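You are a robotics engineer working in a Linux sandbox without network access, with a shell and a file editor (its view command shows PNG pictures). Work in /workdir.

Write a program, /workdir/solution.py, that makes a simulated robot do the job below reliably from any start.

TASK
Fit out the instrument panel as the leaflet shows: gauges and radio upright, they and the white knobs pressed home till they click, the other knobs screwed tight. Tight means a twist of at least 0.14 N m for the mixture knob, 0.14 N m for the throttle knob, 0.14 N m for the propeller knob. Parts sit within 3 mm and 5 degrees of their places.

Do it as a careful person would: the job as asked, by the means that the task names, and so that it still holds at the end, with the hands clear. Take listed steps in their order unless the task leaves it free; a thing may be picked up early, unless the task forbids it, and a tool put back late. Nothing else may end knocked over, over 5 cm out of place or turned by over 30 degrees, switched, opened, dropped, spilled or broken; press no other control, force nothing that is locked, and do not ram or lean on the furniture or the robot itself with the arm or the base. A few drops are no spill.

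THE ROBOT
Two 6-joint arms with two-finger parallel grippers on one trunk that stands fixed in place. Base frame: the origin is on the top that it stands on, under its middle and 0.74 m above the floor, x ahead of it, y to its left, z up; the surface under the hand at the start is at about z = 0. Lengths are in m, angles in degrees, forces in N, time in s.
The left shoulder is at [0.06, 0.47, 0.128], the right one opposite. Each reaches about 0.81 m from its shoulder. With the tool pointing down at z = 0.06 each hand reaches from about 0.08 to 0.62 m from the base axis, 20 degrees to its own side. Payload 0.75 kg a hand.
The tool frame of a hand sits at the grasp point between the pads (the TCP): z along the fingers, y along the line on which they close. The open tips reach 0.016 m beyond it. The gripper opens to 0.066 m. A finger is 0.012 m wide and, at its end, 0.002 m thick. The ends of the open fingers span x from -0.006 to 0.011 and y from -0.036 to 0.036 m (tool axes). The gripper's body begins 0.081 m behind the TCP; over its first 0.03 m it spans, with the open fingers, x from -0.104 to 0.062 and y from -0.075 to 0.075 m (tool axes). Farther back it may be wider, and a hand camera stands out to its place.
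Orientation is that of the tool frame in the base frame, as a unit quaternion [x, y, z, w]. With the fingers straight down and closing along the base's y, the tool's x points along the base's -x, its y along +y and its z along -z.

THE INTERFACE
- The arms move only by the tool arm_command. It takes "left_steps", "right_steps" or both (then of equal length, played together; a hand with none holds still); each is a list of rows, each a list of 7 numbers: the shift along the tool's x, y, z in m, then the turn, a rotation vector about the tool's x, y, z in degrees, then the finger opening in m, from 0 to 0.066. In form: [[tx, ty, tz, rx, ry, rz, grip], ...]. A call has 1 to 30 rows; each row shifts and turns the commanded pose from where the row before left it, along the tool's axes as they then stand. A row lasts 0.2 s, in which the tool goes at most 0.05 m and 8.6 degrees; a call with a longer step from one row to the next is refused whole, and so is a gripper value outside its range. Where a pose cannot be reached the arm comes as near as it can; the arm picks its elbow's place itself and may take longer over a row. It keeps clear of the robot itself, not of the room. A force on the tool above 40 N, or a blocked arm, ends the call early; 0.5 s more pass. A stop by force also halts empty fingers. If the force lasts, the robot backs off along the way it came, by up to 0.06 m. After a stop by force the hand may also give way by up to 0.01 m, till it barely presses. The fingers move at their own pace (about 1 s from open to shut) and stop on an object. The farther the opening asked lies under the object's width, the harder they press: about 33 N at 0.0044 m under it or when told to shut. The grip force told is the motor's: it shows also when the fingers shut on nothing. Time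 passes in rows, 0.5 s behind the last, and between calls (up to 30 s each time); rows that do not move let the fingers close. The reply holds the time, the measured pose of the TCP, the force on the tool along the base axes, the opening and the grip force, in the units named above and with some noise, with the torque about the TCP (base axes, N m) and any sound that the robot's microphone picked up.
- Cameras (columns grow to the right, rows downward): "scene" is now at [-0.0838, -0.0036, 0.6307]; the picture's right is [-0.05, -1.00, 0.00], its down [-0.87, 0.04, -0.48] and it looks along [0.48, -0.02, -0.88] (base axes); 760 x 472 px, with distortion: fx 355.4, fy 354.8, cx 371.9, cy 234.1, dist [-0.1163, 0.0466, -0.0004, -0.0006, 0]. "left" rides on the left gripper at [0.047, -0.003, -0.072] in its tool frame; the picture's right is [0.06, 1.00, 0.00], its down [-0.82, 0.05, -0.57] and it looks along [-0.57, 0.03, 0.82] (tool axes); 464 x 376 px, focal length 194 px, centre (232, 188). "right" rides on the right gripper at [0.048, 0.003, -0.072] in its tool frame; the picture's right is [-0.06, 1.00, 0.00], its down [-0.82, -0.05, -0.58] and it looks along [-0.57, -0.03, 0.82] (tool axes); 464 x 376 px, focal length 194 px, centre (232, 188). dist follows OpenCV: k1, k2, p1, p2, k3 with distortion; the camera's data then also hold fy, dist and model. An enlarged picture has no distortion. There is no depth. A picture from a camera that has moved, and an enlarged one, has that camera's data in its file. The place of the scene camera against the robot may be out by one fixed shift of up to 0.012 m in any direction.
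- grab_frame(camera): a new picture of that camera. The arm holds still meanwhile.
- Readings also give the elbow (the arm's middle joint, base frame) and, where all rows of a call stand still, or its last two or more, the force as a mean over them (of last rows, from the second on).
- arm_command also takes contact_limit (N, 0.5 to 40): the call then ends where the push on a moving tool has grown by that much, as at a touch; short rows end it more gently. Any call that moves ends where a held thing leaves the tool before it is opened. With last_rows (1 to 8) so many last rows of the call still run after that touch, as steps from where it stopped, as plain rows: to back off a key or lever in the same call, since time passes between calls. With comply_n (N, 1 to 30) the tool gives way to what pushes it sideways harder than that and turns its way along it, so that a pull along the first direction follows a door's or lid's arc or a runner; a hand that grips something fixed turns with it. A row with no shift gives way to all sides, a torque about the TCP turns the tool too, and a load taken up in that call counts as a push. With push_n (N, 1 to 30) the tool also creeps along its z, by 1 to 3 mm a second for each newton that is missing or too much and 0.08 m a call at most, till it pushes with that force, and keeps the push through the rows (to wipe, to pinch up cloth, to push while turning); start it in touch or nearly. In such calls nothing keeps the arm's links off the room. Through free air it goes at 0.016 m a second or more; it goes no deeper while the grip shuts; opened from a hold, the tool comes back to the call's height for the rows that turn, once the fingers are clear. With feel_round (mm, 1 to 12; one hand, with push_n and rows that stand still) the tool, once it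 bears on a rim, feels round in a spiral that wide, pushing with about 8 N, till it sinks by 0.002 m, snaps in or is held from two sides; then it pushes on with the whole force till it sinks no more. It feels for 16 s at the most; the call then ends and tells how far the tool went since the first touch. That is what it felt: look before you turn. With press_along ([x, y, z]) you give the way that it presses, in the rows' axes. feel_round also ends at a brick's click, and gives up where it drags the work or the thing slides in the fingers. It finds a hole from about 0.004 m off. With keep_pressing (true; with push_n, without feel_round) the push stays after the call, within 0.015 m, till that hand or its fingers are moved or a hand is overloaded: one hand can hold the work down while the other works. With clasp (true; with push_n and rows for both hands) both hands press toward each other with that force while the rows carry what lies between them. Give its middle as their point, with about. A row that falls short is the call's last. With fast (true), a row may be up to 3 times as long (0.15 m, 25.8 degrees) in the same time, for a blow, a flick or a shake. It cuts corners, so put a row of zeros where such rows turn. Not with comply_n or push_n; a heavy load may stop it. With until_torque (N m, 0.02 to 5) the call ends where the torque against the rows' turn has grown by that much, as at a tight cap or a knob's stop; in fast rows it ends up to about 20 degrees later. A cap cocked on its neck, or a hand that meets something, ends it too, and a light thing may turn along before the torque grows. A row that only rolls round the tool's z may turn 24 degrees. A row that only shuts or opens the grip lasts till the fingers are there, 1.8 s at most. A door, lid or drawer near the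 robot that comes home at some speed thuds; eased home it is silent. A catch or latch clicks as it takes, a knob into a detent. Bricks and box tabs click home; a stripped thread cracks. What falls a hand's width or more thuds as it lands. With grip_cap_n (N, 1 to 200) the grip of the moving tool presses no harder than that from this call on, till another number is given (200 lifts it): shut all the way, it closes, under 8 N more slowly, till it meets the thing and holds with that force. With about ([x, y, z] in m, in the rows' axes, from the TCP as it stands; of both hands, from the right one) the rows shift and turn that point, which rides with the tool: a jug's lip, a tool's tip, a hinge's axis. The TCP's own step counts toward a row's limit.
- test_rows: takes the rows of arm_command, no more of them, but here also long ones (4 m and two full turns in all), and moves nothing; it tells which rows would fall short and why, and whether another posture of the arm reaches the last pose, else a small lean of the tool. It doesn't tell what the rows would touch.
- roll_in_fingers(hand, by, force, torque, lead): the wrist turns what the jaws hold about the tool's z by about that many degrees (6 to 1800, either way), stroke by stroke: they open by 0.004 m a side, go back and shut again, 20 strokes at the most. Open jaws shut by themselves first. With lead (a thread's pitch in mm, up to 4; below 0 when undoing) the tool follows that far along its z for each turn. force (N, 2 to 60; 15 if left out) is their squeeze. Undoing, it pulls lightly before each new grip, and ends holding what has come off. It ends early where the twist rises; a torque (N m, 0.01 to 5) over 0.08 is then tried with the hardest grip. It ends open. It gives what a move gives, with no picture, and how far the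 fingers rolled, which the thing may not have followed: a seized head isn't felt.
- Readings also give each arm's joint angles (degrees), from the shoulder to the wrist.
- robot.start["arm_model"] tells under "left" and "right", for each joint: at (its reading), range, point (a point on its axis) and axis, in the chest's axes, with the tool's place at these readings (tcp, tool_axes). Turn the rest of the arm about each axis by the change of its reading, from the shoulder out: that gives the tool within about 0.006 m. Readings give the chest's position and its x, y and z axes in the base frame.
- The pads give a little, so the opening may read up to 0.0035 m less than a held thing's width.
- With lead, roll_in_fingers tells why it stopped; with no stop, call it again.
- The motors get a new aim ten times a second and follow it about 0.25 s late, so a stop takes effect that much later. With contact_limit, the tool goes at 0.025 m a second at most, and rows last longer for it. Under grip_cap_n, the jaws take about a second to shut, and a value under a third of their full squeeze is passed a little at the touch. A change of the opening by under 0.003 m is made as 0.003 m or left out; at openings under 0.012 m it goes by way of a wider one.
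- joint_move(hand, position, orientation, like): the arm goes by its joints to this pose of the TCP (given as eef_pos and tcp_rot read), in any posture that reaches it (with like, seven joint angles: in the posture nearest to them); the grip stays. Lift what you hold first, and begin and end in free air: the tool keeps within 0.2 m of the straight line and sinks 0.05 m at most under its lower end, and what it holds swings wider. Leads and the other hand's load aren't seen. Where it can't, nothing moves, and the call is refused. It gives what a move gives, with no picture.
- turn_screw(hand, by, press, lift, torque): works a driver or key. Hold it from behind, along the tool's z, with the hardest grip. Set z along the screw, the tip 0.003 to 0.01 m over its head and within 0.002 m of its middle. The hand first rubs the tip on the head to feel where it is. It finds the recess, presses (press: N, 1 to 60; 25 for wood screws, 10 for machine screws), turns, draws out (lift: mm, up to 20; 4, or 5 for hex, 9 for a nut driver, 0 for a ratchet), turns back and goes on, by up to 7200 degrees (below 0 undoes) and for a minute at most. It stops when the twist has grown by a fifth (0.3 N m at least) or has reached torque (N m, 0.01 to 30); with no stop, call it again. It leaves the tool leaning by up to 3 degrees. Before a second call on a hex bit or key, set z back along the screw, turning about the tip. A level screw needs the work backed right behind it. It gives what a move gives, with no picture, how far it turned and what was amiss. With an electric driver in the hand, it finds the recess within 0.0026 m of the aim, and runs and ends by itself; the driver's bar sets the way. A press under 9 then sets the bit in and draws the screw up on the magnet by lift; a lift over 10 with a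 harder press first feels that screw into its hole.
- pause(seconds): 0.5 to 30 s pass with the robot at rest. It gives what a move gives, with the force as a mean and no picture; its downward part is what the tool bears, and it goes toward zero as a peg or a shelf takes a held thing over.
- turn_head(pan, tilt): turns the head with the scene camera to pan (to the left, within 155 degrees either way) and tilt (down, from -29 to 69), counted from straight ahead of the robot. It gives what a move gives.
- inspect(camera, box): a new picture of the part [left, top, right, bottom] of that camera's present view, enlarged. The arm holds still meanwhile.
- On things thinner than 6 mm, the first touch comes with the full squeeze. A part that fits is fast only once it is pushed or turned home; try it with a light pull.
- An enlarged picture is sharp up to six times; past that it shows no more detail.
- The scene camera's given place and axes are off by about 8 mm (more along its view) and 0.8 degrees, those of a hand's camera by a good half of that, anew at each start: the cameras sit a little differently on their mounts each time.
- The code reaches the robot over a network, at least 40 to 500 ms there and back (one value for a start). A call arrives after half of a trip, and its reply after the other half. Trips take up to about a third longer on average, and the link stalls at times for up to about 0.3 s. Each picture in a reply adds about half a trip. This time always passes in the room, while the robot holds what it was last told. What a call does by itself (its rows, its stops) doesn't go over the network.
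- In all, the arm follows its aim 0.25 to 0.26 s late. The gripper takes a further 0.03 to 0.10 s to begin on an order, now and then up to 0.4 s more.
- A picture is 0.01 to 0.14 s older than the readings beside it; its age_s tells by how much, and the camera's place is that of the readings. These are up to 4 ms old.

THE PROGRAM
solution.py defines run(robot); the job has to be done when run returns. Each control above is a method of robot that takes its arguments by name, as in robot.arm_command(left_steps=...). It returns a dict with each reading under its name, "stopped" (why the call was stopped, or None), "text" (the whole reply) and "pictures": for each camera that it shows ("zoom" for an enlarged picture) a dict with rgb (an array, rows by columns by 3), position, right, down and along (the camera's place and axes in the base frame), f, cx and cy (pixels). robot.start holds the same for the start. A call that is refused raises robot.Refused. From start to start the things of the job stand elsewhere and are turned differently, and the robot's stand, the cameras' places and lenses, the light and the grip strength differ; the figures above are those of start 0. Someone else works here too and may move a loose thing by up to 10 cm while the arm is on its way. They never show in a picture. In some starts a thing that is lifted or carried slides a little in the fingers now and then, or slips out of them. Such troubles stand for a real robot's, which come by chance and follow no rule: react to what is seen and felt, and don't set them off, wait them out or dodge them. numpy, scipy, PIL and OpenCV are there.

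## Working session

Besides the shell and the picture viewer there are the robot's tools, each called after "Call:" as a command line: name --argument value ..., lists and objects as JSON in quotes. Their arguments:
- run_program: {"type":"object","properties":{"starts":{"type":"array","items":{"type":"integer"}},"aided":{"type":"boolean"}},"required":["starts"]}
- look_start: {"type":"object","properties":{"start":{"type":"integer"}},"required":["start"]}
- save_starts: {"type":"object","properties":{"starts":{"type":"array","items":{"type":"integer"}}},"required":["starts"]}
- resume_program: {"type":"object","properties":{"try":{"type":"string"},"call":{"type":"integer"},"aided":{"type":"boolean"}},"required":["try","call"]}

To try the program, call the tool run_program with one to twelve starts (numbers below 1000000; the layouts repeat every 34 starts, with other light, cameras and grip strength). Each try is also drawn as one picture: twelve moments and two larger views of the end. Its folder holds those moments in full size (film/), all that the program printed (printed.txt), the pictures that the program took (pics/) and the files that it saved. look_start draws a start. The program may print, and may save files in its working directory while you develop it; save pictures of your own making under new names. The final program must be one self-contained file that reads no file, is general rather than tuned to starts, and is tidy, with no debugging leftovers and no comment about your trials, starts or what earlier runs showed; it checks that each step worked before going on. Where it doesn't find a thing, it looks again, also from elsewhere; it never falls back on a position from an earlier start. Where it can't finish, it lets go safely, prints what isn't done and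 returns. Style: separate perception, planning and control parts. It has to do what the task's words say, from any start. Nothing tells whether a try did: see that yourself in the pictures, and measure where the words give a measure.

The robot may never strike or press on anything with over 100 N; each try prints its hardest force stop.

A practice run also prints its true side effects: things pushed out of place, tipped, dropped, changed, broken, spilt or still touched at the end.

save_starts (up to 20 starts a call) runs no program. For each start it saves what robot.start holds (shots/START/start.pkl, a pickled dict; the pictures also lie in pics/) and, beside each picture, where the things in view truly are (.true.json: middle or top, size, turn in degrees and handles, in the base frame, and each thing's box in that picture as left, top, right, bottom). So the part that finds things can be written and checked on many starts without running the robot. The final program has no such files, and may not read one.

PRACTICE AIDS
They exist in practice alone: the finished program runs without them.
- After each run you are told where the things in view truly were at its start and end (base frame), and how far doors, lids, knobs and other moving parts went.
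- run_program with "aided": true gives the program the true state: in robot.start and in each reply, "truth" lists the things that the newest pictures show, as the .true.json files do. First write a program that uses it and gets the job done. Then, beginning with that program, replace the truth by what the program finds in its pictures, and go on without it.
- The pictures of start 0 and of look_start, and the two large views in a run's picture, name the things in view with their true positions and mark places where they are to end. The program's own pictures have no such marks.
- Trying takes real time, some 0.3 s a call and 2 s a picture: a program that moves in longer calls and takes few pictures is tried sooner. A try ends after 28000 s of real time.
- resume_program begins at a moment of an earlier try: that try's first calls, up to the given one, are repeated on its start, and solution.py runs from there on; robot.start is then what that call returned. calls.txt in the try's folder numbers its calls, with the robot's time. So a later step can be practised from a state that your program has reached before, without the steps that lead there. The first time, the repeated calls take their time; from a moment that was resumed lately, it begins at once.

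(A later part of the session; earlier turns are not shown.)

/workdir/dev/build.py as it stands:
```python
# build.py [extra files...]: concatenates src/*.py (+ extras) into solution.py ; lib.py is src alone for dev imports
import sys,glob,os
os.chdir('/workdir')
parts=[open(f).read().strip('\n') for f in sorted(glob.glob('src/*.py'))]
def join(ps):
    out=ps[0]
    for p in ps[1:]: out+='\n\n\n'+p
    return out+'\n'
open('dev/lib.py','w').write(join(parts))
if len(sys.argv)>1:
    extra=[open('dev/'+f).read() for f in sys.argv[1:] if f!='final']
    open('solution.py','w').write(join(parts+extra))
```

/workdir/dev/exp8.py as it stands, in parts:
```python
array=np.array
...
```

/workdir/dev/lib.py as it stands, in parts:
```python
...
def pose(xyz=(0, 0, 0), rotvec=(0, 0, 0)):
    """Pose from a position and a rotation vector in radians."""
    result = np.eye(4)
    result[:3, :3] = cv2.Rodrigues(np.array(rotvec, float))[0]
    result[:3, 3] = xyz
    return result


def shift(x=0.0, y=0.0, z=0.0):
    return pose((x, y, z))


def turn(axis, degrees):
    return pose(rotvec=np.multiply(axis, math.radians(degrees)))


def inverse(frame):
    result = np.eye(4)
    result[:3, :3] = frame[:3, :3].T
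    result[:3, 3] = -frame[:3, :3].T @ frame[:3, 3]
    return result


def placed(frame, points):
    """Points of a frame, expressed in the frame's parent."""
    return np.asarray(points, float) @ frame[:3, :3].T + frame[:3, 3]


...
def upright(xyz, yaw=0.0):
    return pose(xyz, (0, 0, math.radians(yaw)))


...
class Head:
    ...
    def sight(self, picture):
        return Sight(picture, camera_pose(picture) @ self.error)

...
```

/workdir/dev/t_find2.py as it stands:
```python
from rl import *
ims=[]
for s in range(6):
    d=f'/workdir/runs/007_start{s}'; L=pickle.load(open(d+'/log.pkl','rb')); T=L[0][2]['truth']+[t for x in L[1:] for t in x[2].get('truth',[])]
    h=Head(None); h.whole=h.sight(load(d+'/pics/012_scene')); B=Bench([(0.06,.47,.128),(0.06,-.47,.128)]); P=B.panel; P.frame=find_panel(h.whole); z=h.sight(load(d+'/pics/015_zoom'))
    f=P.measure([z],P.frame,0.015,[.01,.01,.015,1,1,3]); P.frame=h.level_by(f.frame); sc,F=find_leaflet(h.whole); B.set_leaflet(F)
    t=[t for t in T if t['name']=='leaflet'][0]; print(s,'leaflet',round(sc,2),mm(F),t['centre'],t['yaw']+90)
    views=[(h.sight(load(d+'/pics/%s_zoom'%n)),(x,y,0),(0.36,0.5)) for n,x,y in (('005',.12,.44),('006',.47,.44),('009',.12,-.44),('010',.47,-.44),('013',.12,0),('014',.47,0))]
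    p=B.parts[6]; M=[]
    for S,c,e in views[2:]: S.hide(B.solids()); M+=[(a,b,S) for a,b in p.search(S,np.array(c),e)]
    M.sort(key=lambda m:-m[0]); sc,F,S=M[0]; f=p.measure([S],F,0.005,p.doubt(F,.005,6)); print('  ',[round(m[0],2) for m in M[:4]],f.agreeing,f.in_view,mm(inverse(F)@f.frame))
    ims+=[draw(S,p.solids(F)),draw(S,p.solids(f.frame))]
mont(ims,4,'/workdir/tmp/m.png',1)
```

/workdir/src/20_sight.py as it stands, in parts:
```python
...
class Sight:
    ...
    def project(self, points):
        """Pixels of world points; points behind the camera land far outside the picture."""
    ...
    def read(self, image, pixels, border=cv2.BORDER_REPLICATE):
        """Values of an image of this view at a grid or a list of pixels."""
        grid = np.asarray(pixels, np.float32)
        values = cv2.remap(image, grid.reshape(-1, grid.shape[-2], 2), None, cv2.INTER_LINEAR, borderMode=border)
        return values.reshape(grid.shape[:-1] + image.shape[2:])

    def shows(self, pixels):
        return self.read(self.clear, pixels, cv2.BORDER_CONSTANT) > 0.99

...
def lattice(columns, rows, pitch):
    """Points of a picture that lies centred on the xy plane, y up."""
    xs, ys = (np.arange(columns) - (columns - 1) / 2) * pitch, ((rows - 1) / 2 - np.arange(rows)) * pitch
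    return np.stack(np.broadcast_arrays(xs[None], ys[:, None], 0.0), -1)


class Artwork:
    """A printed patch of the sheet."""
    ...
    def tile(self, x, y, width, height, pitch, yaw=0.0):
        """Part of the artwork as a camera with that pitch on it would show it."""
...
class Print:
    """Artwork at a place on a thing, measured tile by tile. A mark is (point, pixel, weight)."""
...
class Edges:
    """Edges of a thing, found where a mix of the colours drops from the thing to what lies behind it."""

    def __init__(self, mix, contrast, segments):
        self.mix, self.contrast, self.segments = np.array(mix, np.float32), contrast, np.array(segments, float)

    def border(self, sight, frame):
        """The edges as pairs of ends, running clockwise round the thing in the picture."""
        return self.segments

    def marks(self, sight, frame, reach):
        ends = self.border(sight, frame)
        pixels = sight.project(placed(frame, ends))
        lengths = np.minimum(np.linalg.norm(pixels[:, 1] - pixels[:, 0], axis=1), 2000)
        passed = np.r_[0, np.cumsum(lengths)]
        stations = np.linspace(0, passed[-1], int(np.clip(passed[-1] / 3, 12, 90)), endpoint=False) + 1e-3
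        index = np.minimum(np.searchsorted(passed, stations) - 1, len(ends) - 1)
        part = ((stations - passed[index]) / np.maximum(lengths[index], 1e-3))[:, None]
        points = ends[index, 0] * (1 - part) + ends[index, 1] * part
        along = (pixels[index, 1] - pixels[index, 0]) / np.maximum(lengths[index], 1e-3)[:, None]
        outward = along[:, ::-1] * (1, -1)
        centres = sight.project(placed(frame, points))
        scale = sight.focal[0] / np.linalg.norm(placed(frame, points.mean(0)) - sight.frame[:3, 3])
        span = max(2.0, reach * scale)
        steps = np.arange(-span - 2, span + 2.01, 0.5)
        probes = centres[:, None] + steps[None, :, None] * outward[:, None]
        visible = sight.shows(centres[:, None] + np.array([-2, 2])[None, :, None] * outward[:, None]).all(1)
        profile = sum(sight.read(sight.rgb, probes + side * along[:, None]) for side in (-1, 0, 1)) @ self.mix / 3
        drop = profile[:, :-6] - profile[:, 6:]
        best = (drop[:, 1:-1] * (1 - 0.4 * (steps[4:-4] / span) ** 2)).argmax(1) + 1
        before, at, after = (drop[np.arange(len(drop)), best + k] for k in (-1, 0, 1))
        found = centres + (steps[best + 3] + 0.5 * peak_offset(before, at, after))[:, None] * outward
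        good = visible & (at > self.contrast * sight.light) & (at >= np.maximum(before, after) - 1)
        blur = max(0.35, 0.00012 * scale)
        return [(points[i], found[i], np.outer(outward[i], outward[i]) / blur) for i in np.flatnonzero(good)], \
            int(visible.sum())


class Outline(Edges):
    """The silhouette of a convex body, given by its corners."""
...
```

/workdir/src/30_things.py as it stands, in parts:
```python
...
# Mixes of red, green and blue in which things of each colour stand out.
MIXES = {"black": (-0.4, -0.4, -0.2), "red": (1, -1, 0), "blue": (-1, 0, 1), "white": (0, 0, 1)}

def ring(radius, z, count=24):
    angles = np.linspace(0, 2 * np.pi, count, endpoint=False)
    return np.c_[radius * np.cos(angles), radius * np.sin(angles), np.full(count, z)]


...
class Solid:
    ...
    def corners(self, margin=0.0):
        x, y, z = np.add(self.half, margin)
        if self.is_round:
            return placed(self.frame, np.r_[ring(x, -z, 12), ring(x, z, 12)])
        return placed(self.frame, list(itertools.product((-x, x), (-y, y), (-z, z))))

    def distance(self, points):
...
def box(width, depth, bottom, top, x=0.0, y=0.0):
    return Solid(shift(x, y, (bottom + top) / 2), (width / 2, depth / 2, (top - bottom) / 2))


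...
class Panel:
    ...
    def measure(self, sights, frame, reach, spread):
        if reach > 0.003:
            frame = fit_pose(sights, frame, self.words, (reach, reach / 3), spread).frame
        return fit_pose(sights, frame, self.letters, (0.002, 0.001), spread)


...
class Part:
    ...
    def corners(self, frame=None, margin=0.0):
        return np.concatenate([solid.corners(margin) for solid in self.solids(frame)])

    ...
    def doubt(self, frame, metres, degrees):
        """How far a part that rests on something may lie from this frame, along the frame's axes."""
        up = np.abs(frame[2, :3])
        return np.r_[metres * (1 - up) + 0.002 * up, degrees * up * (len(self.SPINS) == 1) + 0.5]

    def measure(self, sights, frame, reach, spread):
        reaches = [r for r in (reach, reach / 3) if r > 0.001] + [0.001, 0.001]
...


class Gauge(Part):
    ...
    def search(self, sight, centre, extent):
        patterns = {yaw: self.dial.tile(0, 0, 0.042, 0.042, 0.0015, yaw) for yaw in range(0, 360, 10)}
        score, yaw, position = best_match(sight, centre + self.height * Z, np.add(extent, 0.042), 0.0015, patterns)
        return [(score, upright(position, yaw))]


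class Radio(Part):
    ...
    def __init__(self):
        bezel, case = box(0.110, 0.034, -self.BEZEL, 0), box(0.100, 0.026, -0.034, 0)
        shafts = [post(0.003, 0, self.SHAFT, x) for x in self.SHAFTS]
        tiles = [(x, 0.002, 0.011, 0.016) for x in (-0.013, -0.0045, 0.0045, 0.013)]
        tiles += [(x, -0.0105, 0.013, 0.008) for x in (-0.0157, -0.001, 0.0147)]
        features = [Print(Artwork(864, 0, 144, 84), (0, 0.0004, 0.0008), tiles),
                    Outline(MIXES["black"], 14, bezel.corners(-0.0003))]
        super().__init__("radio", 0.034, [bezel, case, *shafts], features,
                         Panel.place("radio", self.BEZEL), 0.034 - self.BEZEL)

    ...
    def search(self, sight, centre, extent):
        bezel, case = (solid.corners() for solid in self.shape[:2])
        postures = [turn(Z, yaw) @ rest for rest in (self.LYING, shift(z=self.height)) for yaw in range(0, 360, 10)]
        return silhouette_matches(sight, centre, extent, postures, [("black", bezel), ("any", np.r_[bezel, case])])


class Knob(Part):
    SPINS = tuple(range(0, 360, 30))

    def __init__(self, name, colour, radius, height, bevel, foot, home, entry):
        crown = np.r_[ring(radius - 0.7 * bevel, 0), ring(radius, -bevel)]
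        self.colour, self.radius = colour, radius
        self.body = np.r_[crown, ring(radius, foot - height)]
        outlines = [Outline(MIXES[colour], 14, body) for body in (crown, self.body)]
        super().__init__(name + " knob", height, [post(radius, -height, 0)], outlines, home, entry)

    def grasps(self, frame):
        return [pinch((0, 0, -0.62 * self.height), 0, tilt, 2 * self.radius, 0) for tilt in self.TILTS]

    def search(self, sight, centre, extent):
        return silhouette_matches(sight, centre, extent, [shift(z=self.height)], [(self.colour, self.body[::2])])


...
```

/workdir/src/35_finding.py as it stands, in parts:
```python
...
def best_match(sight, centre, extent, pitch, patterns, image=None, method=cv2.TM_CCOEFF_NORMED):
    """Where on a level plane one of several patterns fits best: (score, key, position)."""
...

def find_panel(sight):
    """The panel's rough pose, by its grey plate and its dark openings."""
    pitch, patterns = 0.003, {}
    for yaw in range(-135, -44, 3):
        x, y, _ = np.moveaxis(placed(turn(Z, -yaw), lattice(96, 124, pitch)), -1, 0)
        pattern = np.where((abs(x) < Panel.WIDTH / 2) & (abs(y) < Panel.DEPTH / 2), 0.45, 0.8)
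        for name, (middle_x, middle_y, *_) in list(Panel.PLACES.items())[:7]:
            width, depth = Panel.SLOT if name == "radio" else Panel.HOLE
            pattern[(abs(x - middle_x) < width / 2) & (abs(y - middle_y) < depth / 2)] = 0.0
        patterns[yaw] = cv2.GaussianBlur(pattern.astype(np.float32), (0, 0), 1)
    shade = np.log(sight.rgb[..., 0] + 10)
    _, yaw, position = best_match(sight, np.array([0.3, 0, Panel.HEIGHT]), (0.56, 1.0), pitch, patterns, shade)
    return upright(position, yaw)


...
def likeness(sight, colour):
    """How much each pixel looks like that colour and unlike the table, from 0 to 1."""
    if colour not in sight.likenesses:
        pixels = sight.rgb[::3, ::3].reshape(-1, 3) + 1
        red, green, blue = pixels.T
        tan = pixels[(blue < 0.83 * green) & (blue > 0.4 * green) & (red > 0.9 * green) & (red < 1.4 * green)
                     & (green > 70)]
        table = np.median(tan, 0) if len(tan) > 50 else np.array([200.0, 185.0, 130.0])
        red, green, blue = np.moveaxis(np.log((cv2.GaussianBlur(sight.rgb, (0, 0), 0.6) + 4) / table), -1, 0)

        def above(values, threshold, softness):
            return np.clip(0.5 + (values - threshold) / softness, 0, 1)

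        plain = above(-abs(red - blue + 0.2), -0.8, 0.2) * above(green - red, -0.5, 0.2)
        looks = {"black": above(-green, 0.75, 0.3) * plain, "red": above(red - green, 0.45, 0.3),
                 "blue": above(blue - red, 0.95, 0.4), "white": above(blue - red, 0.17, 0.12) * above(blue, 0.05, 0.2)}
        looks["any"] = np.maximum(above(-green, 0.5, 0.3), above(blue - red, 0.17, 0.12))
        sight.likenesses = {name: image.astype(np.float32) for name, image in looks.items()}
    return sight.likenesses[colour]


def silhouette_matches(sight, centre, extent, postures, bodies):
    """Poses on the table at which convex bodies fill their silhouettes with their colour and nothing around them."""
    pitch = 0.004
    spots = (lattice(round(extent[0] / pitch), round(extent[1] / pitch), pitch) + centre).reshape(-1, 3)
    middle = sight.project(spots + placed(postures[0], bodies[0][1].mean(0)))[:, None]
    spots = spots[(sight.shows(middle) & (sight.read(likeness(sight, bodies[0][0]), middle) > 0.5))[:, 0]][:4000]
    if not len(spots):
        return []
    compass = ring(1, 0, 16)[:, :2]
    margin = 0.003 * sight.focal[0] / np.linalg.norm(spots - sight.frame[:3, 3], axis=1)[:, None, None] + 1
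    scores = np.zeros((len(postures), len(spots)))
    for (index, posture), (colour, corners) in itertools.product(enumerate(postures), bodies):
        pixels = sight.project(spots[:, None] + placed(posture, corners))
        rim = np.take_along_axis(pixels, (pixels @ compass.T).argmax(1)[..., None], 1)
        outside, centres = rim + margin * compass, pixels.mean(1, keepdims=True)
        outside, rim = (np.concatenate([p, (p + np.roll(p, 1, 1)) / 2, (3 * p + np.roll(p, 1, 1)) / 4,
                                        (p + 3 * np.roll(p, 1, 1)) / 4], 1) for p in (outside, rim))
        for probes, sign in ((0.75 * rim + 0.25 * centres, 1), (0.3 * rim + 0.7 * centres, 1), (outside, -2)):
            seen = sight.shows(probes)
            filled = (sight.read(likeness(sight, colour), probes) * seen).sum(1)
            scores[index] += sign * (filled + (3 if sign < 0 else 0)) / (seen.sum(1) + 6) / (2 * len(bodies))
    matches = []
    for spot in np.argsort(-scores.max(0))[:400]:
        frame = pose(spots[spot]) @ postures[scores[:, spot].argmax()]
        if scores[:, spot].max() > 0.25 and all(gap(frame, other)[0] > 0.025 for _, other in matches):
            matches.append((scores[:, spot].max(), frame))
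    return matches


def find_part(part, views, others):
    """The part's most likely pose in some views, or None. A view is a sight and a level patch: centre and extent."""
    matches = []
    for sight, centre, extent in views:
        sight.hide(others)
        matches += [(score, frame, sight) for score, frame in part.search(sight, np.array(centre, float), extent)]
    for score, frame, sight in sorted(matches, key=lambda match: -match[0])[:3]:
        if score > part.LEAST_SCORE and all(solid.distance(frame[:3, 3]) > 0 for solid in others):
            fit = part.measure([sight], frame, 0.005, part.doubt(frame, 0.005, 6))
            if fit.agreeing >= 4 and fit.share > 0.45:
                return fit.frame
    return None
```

View /workdir/tmp/m.png

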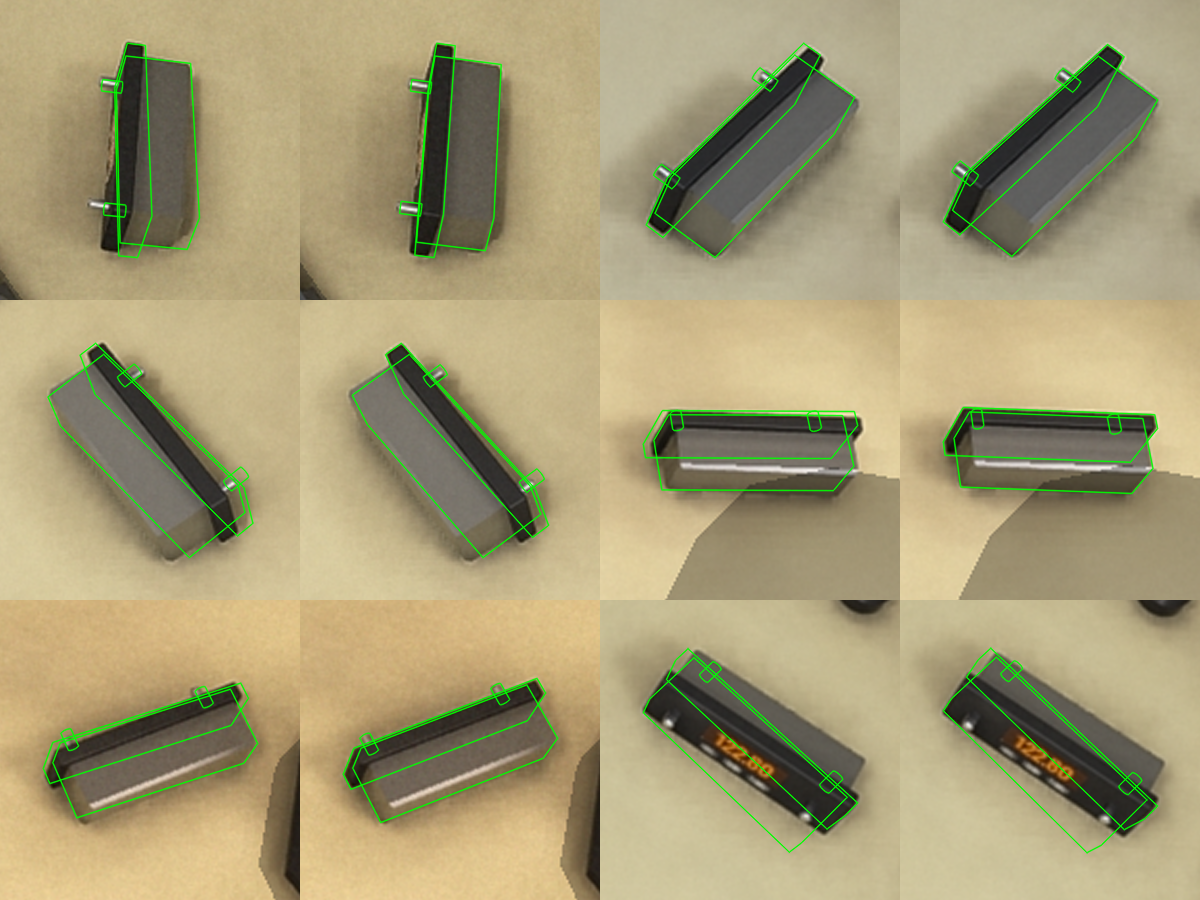

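```bash
cd /workdir; python3 - <<'E'
s=open('src/20_sight.py').read()
s=s.replace('''    """Edges of a thing, found where a mix of the colours drops from the thing to what lies behind it."""

    def __init__(self, mix, contrast, segments):
        self.mix, self.contrast, self.segments = np.array(mix, np.float32), contrast, np.array(segments, float)
''','''    """Edges of a thing, found where a mix of the colours drops from the thing to what lies behind it.

    Edges that the camera sees before or behind another solid of the same thing are left out.
    """

    def __init__(self, mix, contrast, segments, other=None):
        self.mix, self.contrast, self.segments = np.array(mix, np.float32), contrast, np.array(segments, float)
        self.other = other
''')
s=s.replace('''        profile = sum(''','''        if self.other:
            rays = points - placed(inverse(frame), sight.frame[:3, 3])
            rays /= np.linalg.norm(rays, axis=1, keepdims=True)
            visible &= self.other.distance(points + rays * np.linspace(-0.06, 0.06, 41)[:, None, None]).min(0) > 0.001
        profile = sum(''')
open('src/20_sight.py','w').write(s)
s=open('src/30_things.py').read()
s=s.replace('''"white": (0, 0, 1)}''','''"white": (0, 0, 1),
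         "grey": (-0.8, -0.3, 0.6)}''')
s=s.replace("box(0.100, 0.026, -0.034, 0)\n","box(0.100, 0.026, -0.034, -self.BEZEL)\n")
s=s.replace('''        features = [Print(Artwork(864, 0, 144, 84), (0, 0.0004, 0.0008), tiles),
                    Outline(MIXES["black"], 14, bezel.corners(-0.0003))]
''','''        self.face = Artwork(864, 0, 144, 84)
        features = [Print(self.face, (0, 0.0004, 0.0008), tiles),
                    Outline(MIXES["black"], 25, bezel.corners(-0.0003), case),
                    Outline(MIXES["grey"], 14, case.corners(), bezel)]
''')
a=s.index("        bezel, case = (solid.corners() for solid in self.shape[:2])"); b=s.index("class Knob(Part)")
s=s[:a]+'''        body = np.concatenate([solid.corners() for solid in self.shape[:2]])
        along = np.linspace(-0.045, 0.045, 7)[:, None] * X
        tops = [(along * 1.15 + (0, 0.017, -0.005), "jet", 0.3), (along + (0, 0.013, -0.026), "jet", -0.3)]
        postures = [turn(Z, yaw) @ self.LYING for yaw in range(0, 360, 10)]
        return [*silhouette_matches(sight, centre, extent, postures, "any", body, tops),
                artwork_match(sight, centre + self.height * Z, extent, self.face, 0.044, 0.044)]


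'''+s[b:]
s=s.replace('''        patterns = {yaw: self.dial.tile(0, 0, 0.042, 0.042, 0.0015, yaw) for yaw in range(0, 360, 10)}
        score, yaw, position = best_match(sight, centre + self.height * Z, np.add(extent, 0.042), 0.0015, patterns)
        return [(score, upright(position, yaw))]
''','''        return [artwork_match(sight, centre + self.height * Z, extent, self.dial, 0.042)]
''').replace("self.face, 0.044, 0.044)","self.face, 0.034)")
s=s.replace("[shift(z=self.height)], [(self.colour, self.body[::2])])","[shift(z=self.height)], self.colour, self.body[::2])")
s=s.replace("return np.r_[metres * (1 - up) + 0.002 * up, degrees * up * (len(self.SPINS) == 1) + 0.5]","return np.r_[metres * (1 - up) + 0.0005 * up, degrees * up * (len(self.SPINS) == 1) + 0.1]")
open('src/30_things.py','w').write(s)
s=open('src/35_finding.py').read()
s=s.replace('''def find_panel(''','''def artwork_match(sight, centre, extent, artwork, size):
    """The score and the pose of the best place for artwork that lies face up."""
    pitch = 0.0015
    patterns = {yaw: artwork.tile(0, 0, size, size, pitch, yaw) for yaw in range(0, 360, 10)}
    score, yaw, position = best_match(sight, centre, np.add(extent, size), pitch, patterns)
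    return score, upright(position, yaw)


def find_panel(''')
s=s.replace('''        looks["any"] =''','''        looks["jet"] = above(-green, 1.2, 0.7)
        looks["any"] =''')
a=s.index("def silhouette_matches("); b=s.index("    matches = []\n    for spot")
s=s[:a]+'''def silhouette_matches(sight, centre, extent, postures, colour, corners, patches=()):
    """Scores and poses at which a convex body fills its silhouette with its colour and nothing around it.

    A patch is some points of the body, a colour and what that colour counts for there.
    """
    pitch = 0.004
    spots = (lattice(round(extent[0] / pitch), round(extent[1] / pitch), pitch) + centre).reshape(-1, 3)
    middle = sight.project(spots + placed(postures[0], corners.mean(0)) * Z)[:, None]
    spots = spots[(sight.shows(middle) & (sight.read(likeness(sight, colour), middle) > 0.5))[:, 0]][:4000]
    if not len(spots):
        return []
    compass = ring(1, 0, 16)[:, :2]
    margin = 0.003 * sight.focal[0] / np.linalg.norm(spots - sight.frame[:3, 3], axis=1)[:, None, None] + 1
    postures = [pose(-placed(posture, corners.mean(0)) * (1, 1, 0)) @ posture for posture in postures]
    scores = np.zeros((len(postures), len(spots)))
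    for index, posture in enumerate(postures):
        pixels = sight.project(spots[:, None] + placed(posture, corners))
        rim = np.take_along_axis(pixels, (pixels @ compass.T).argmax(1)[..., None], 1)
        outside, centres = rim + margin * compass, pixels.mean(1, keepdims=True)
        outside, rim = (np.concatenate([p * t + np.roll(p, 1, 1) * (1 - t) for t in (0.25, 0.5, 0.75, 1)], 1)
                        for p in (outside, rim))
        tests = [(0.75 * rim + 0.25 * centres, colour, 0.5), (0.3 * rim + 0.7 * centres, colour, 0.5),
                 (outside, colour, -1)]
        tests += [(sight.project(spots[:, None] + placed(posture, points)), *rest) for points, *rest in patches]
        for probes, look, weight in tests:
            seen, unsure = sight.shows(probes), 0.1 * probes.shape[1]
            filled = (sight.read(likeness(sight, look), probes) * seen).sum(1)
            scores[index] += weight * (filled + 0.5 * unsure * (weight < 0)) / (seen.sum(1) + unsure)
'''+s[b:]
s=s.replace("fit = part.measure([sight], frame, 0.005, part.doubt(frame, 0.005, 6))","fit = part.measure([sight], frame, 0.006, part.doubt(frame, 0.005, 6))")
open('src/35_finding.py','w').write(s)
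E
cd dev; python3 build.py; sed -i 's/f=p.measure(\[S\],F,0.005/f=p.measure([S],F,0.006/; s/round(m\[0\],2) for/float(round(m[0],2)) for/' t_find2.py; python3 t_find2.py
```

```text
0 leaflet 0.84 [548. -16.   0.   0.   0.   8.] [0.625, -0.008, 0.133] 7.0
   [0.95, 0.77, 0.72, 0.69] 52 95 [ 0.39  0.28 -3.   -0.06 -0.16 -1.17]
1 leaflet 0.84 [ 524. -224.    0.    0.    0.   -4.] [0.626, -0.233, 0.133] -5.0
   [0.94, 0.68, 0.66, 0.65] 53 92 [-5.35  0.2   0.68  0.01 -1.96 -0.63]
2 leaflet 0.77 [536. 208.   0.   0.   0.  -8.] [0.64, 0.184, 0.133] -8.0
   [0.93, 0.9, 0.62, 0.56] 59 92 [ 7.1   0.18  1.93 -0.    3.62  0.26]
3 leaflet 0.83 [520. -52.   0.   0.   0.  -2.] [0.623, -0.034, 0.133] -1.0
   [0.95, 0.79, 0.76, 0.7] 50 61 [-1.69  0.18  2.33  0.02 -1.58  0.6 ]
4 leaflet 0.63 [548. -20.   0.   0.   0.   8.] [0.633, -0.001, 0.133] 7.0
   [0.87, 0.55, 0.51, 0.49] 60 88 [-0.09  0.19 -1.66  0.05  3.83  1.04]
5 leaflet 0.85 [536.  52.   0.   0.   0.   4.] [0.636, 0.053, 0.133] 4.0
   [1.06, 1.03, 0.76, 0.69] 92 97 [-0.81 -0.4   0.63  0.02  0.86  0.12]
```

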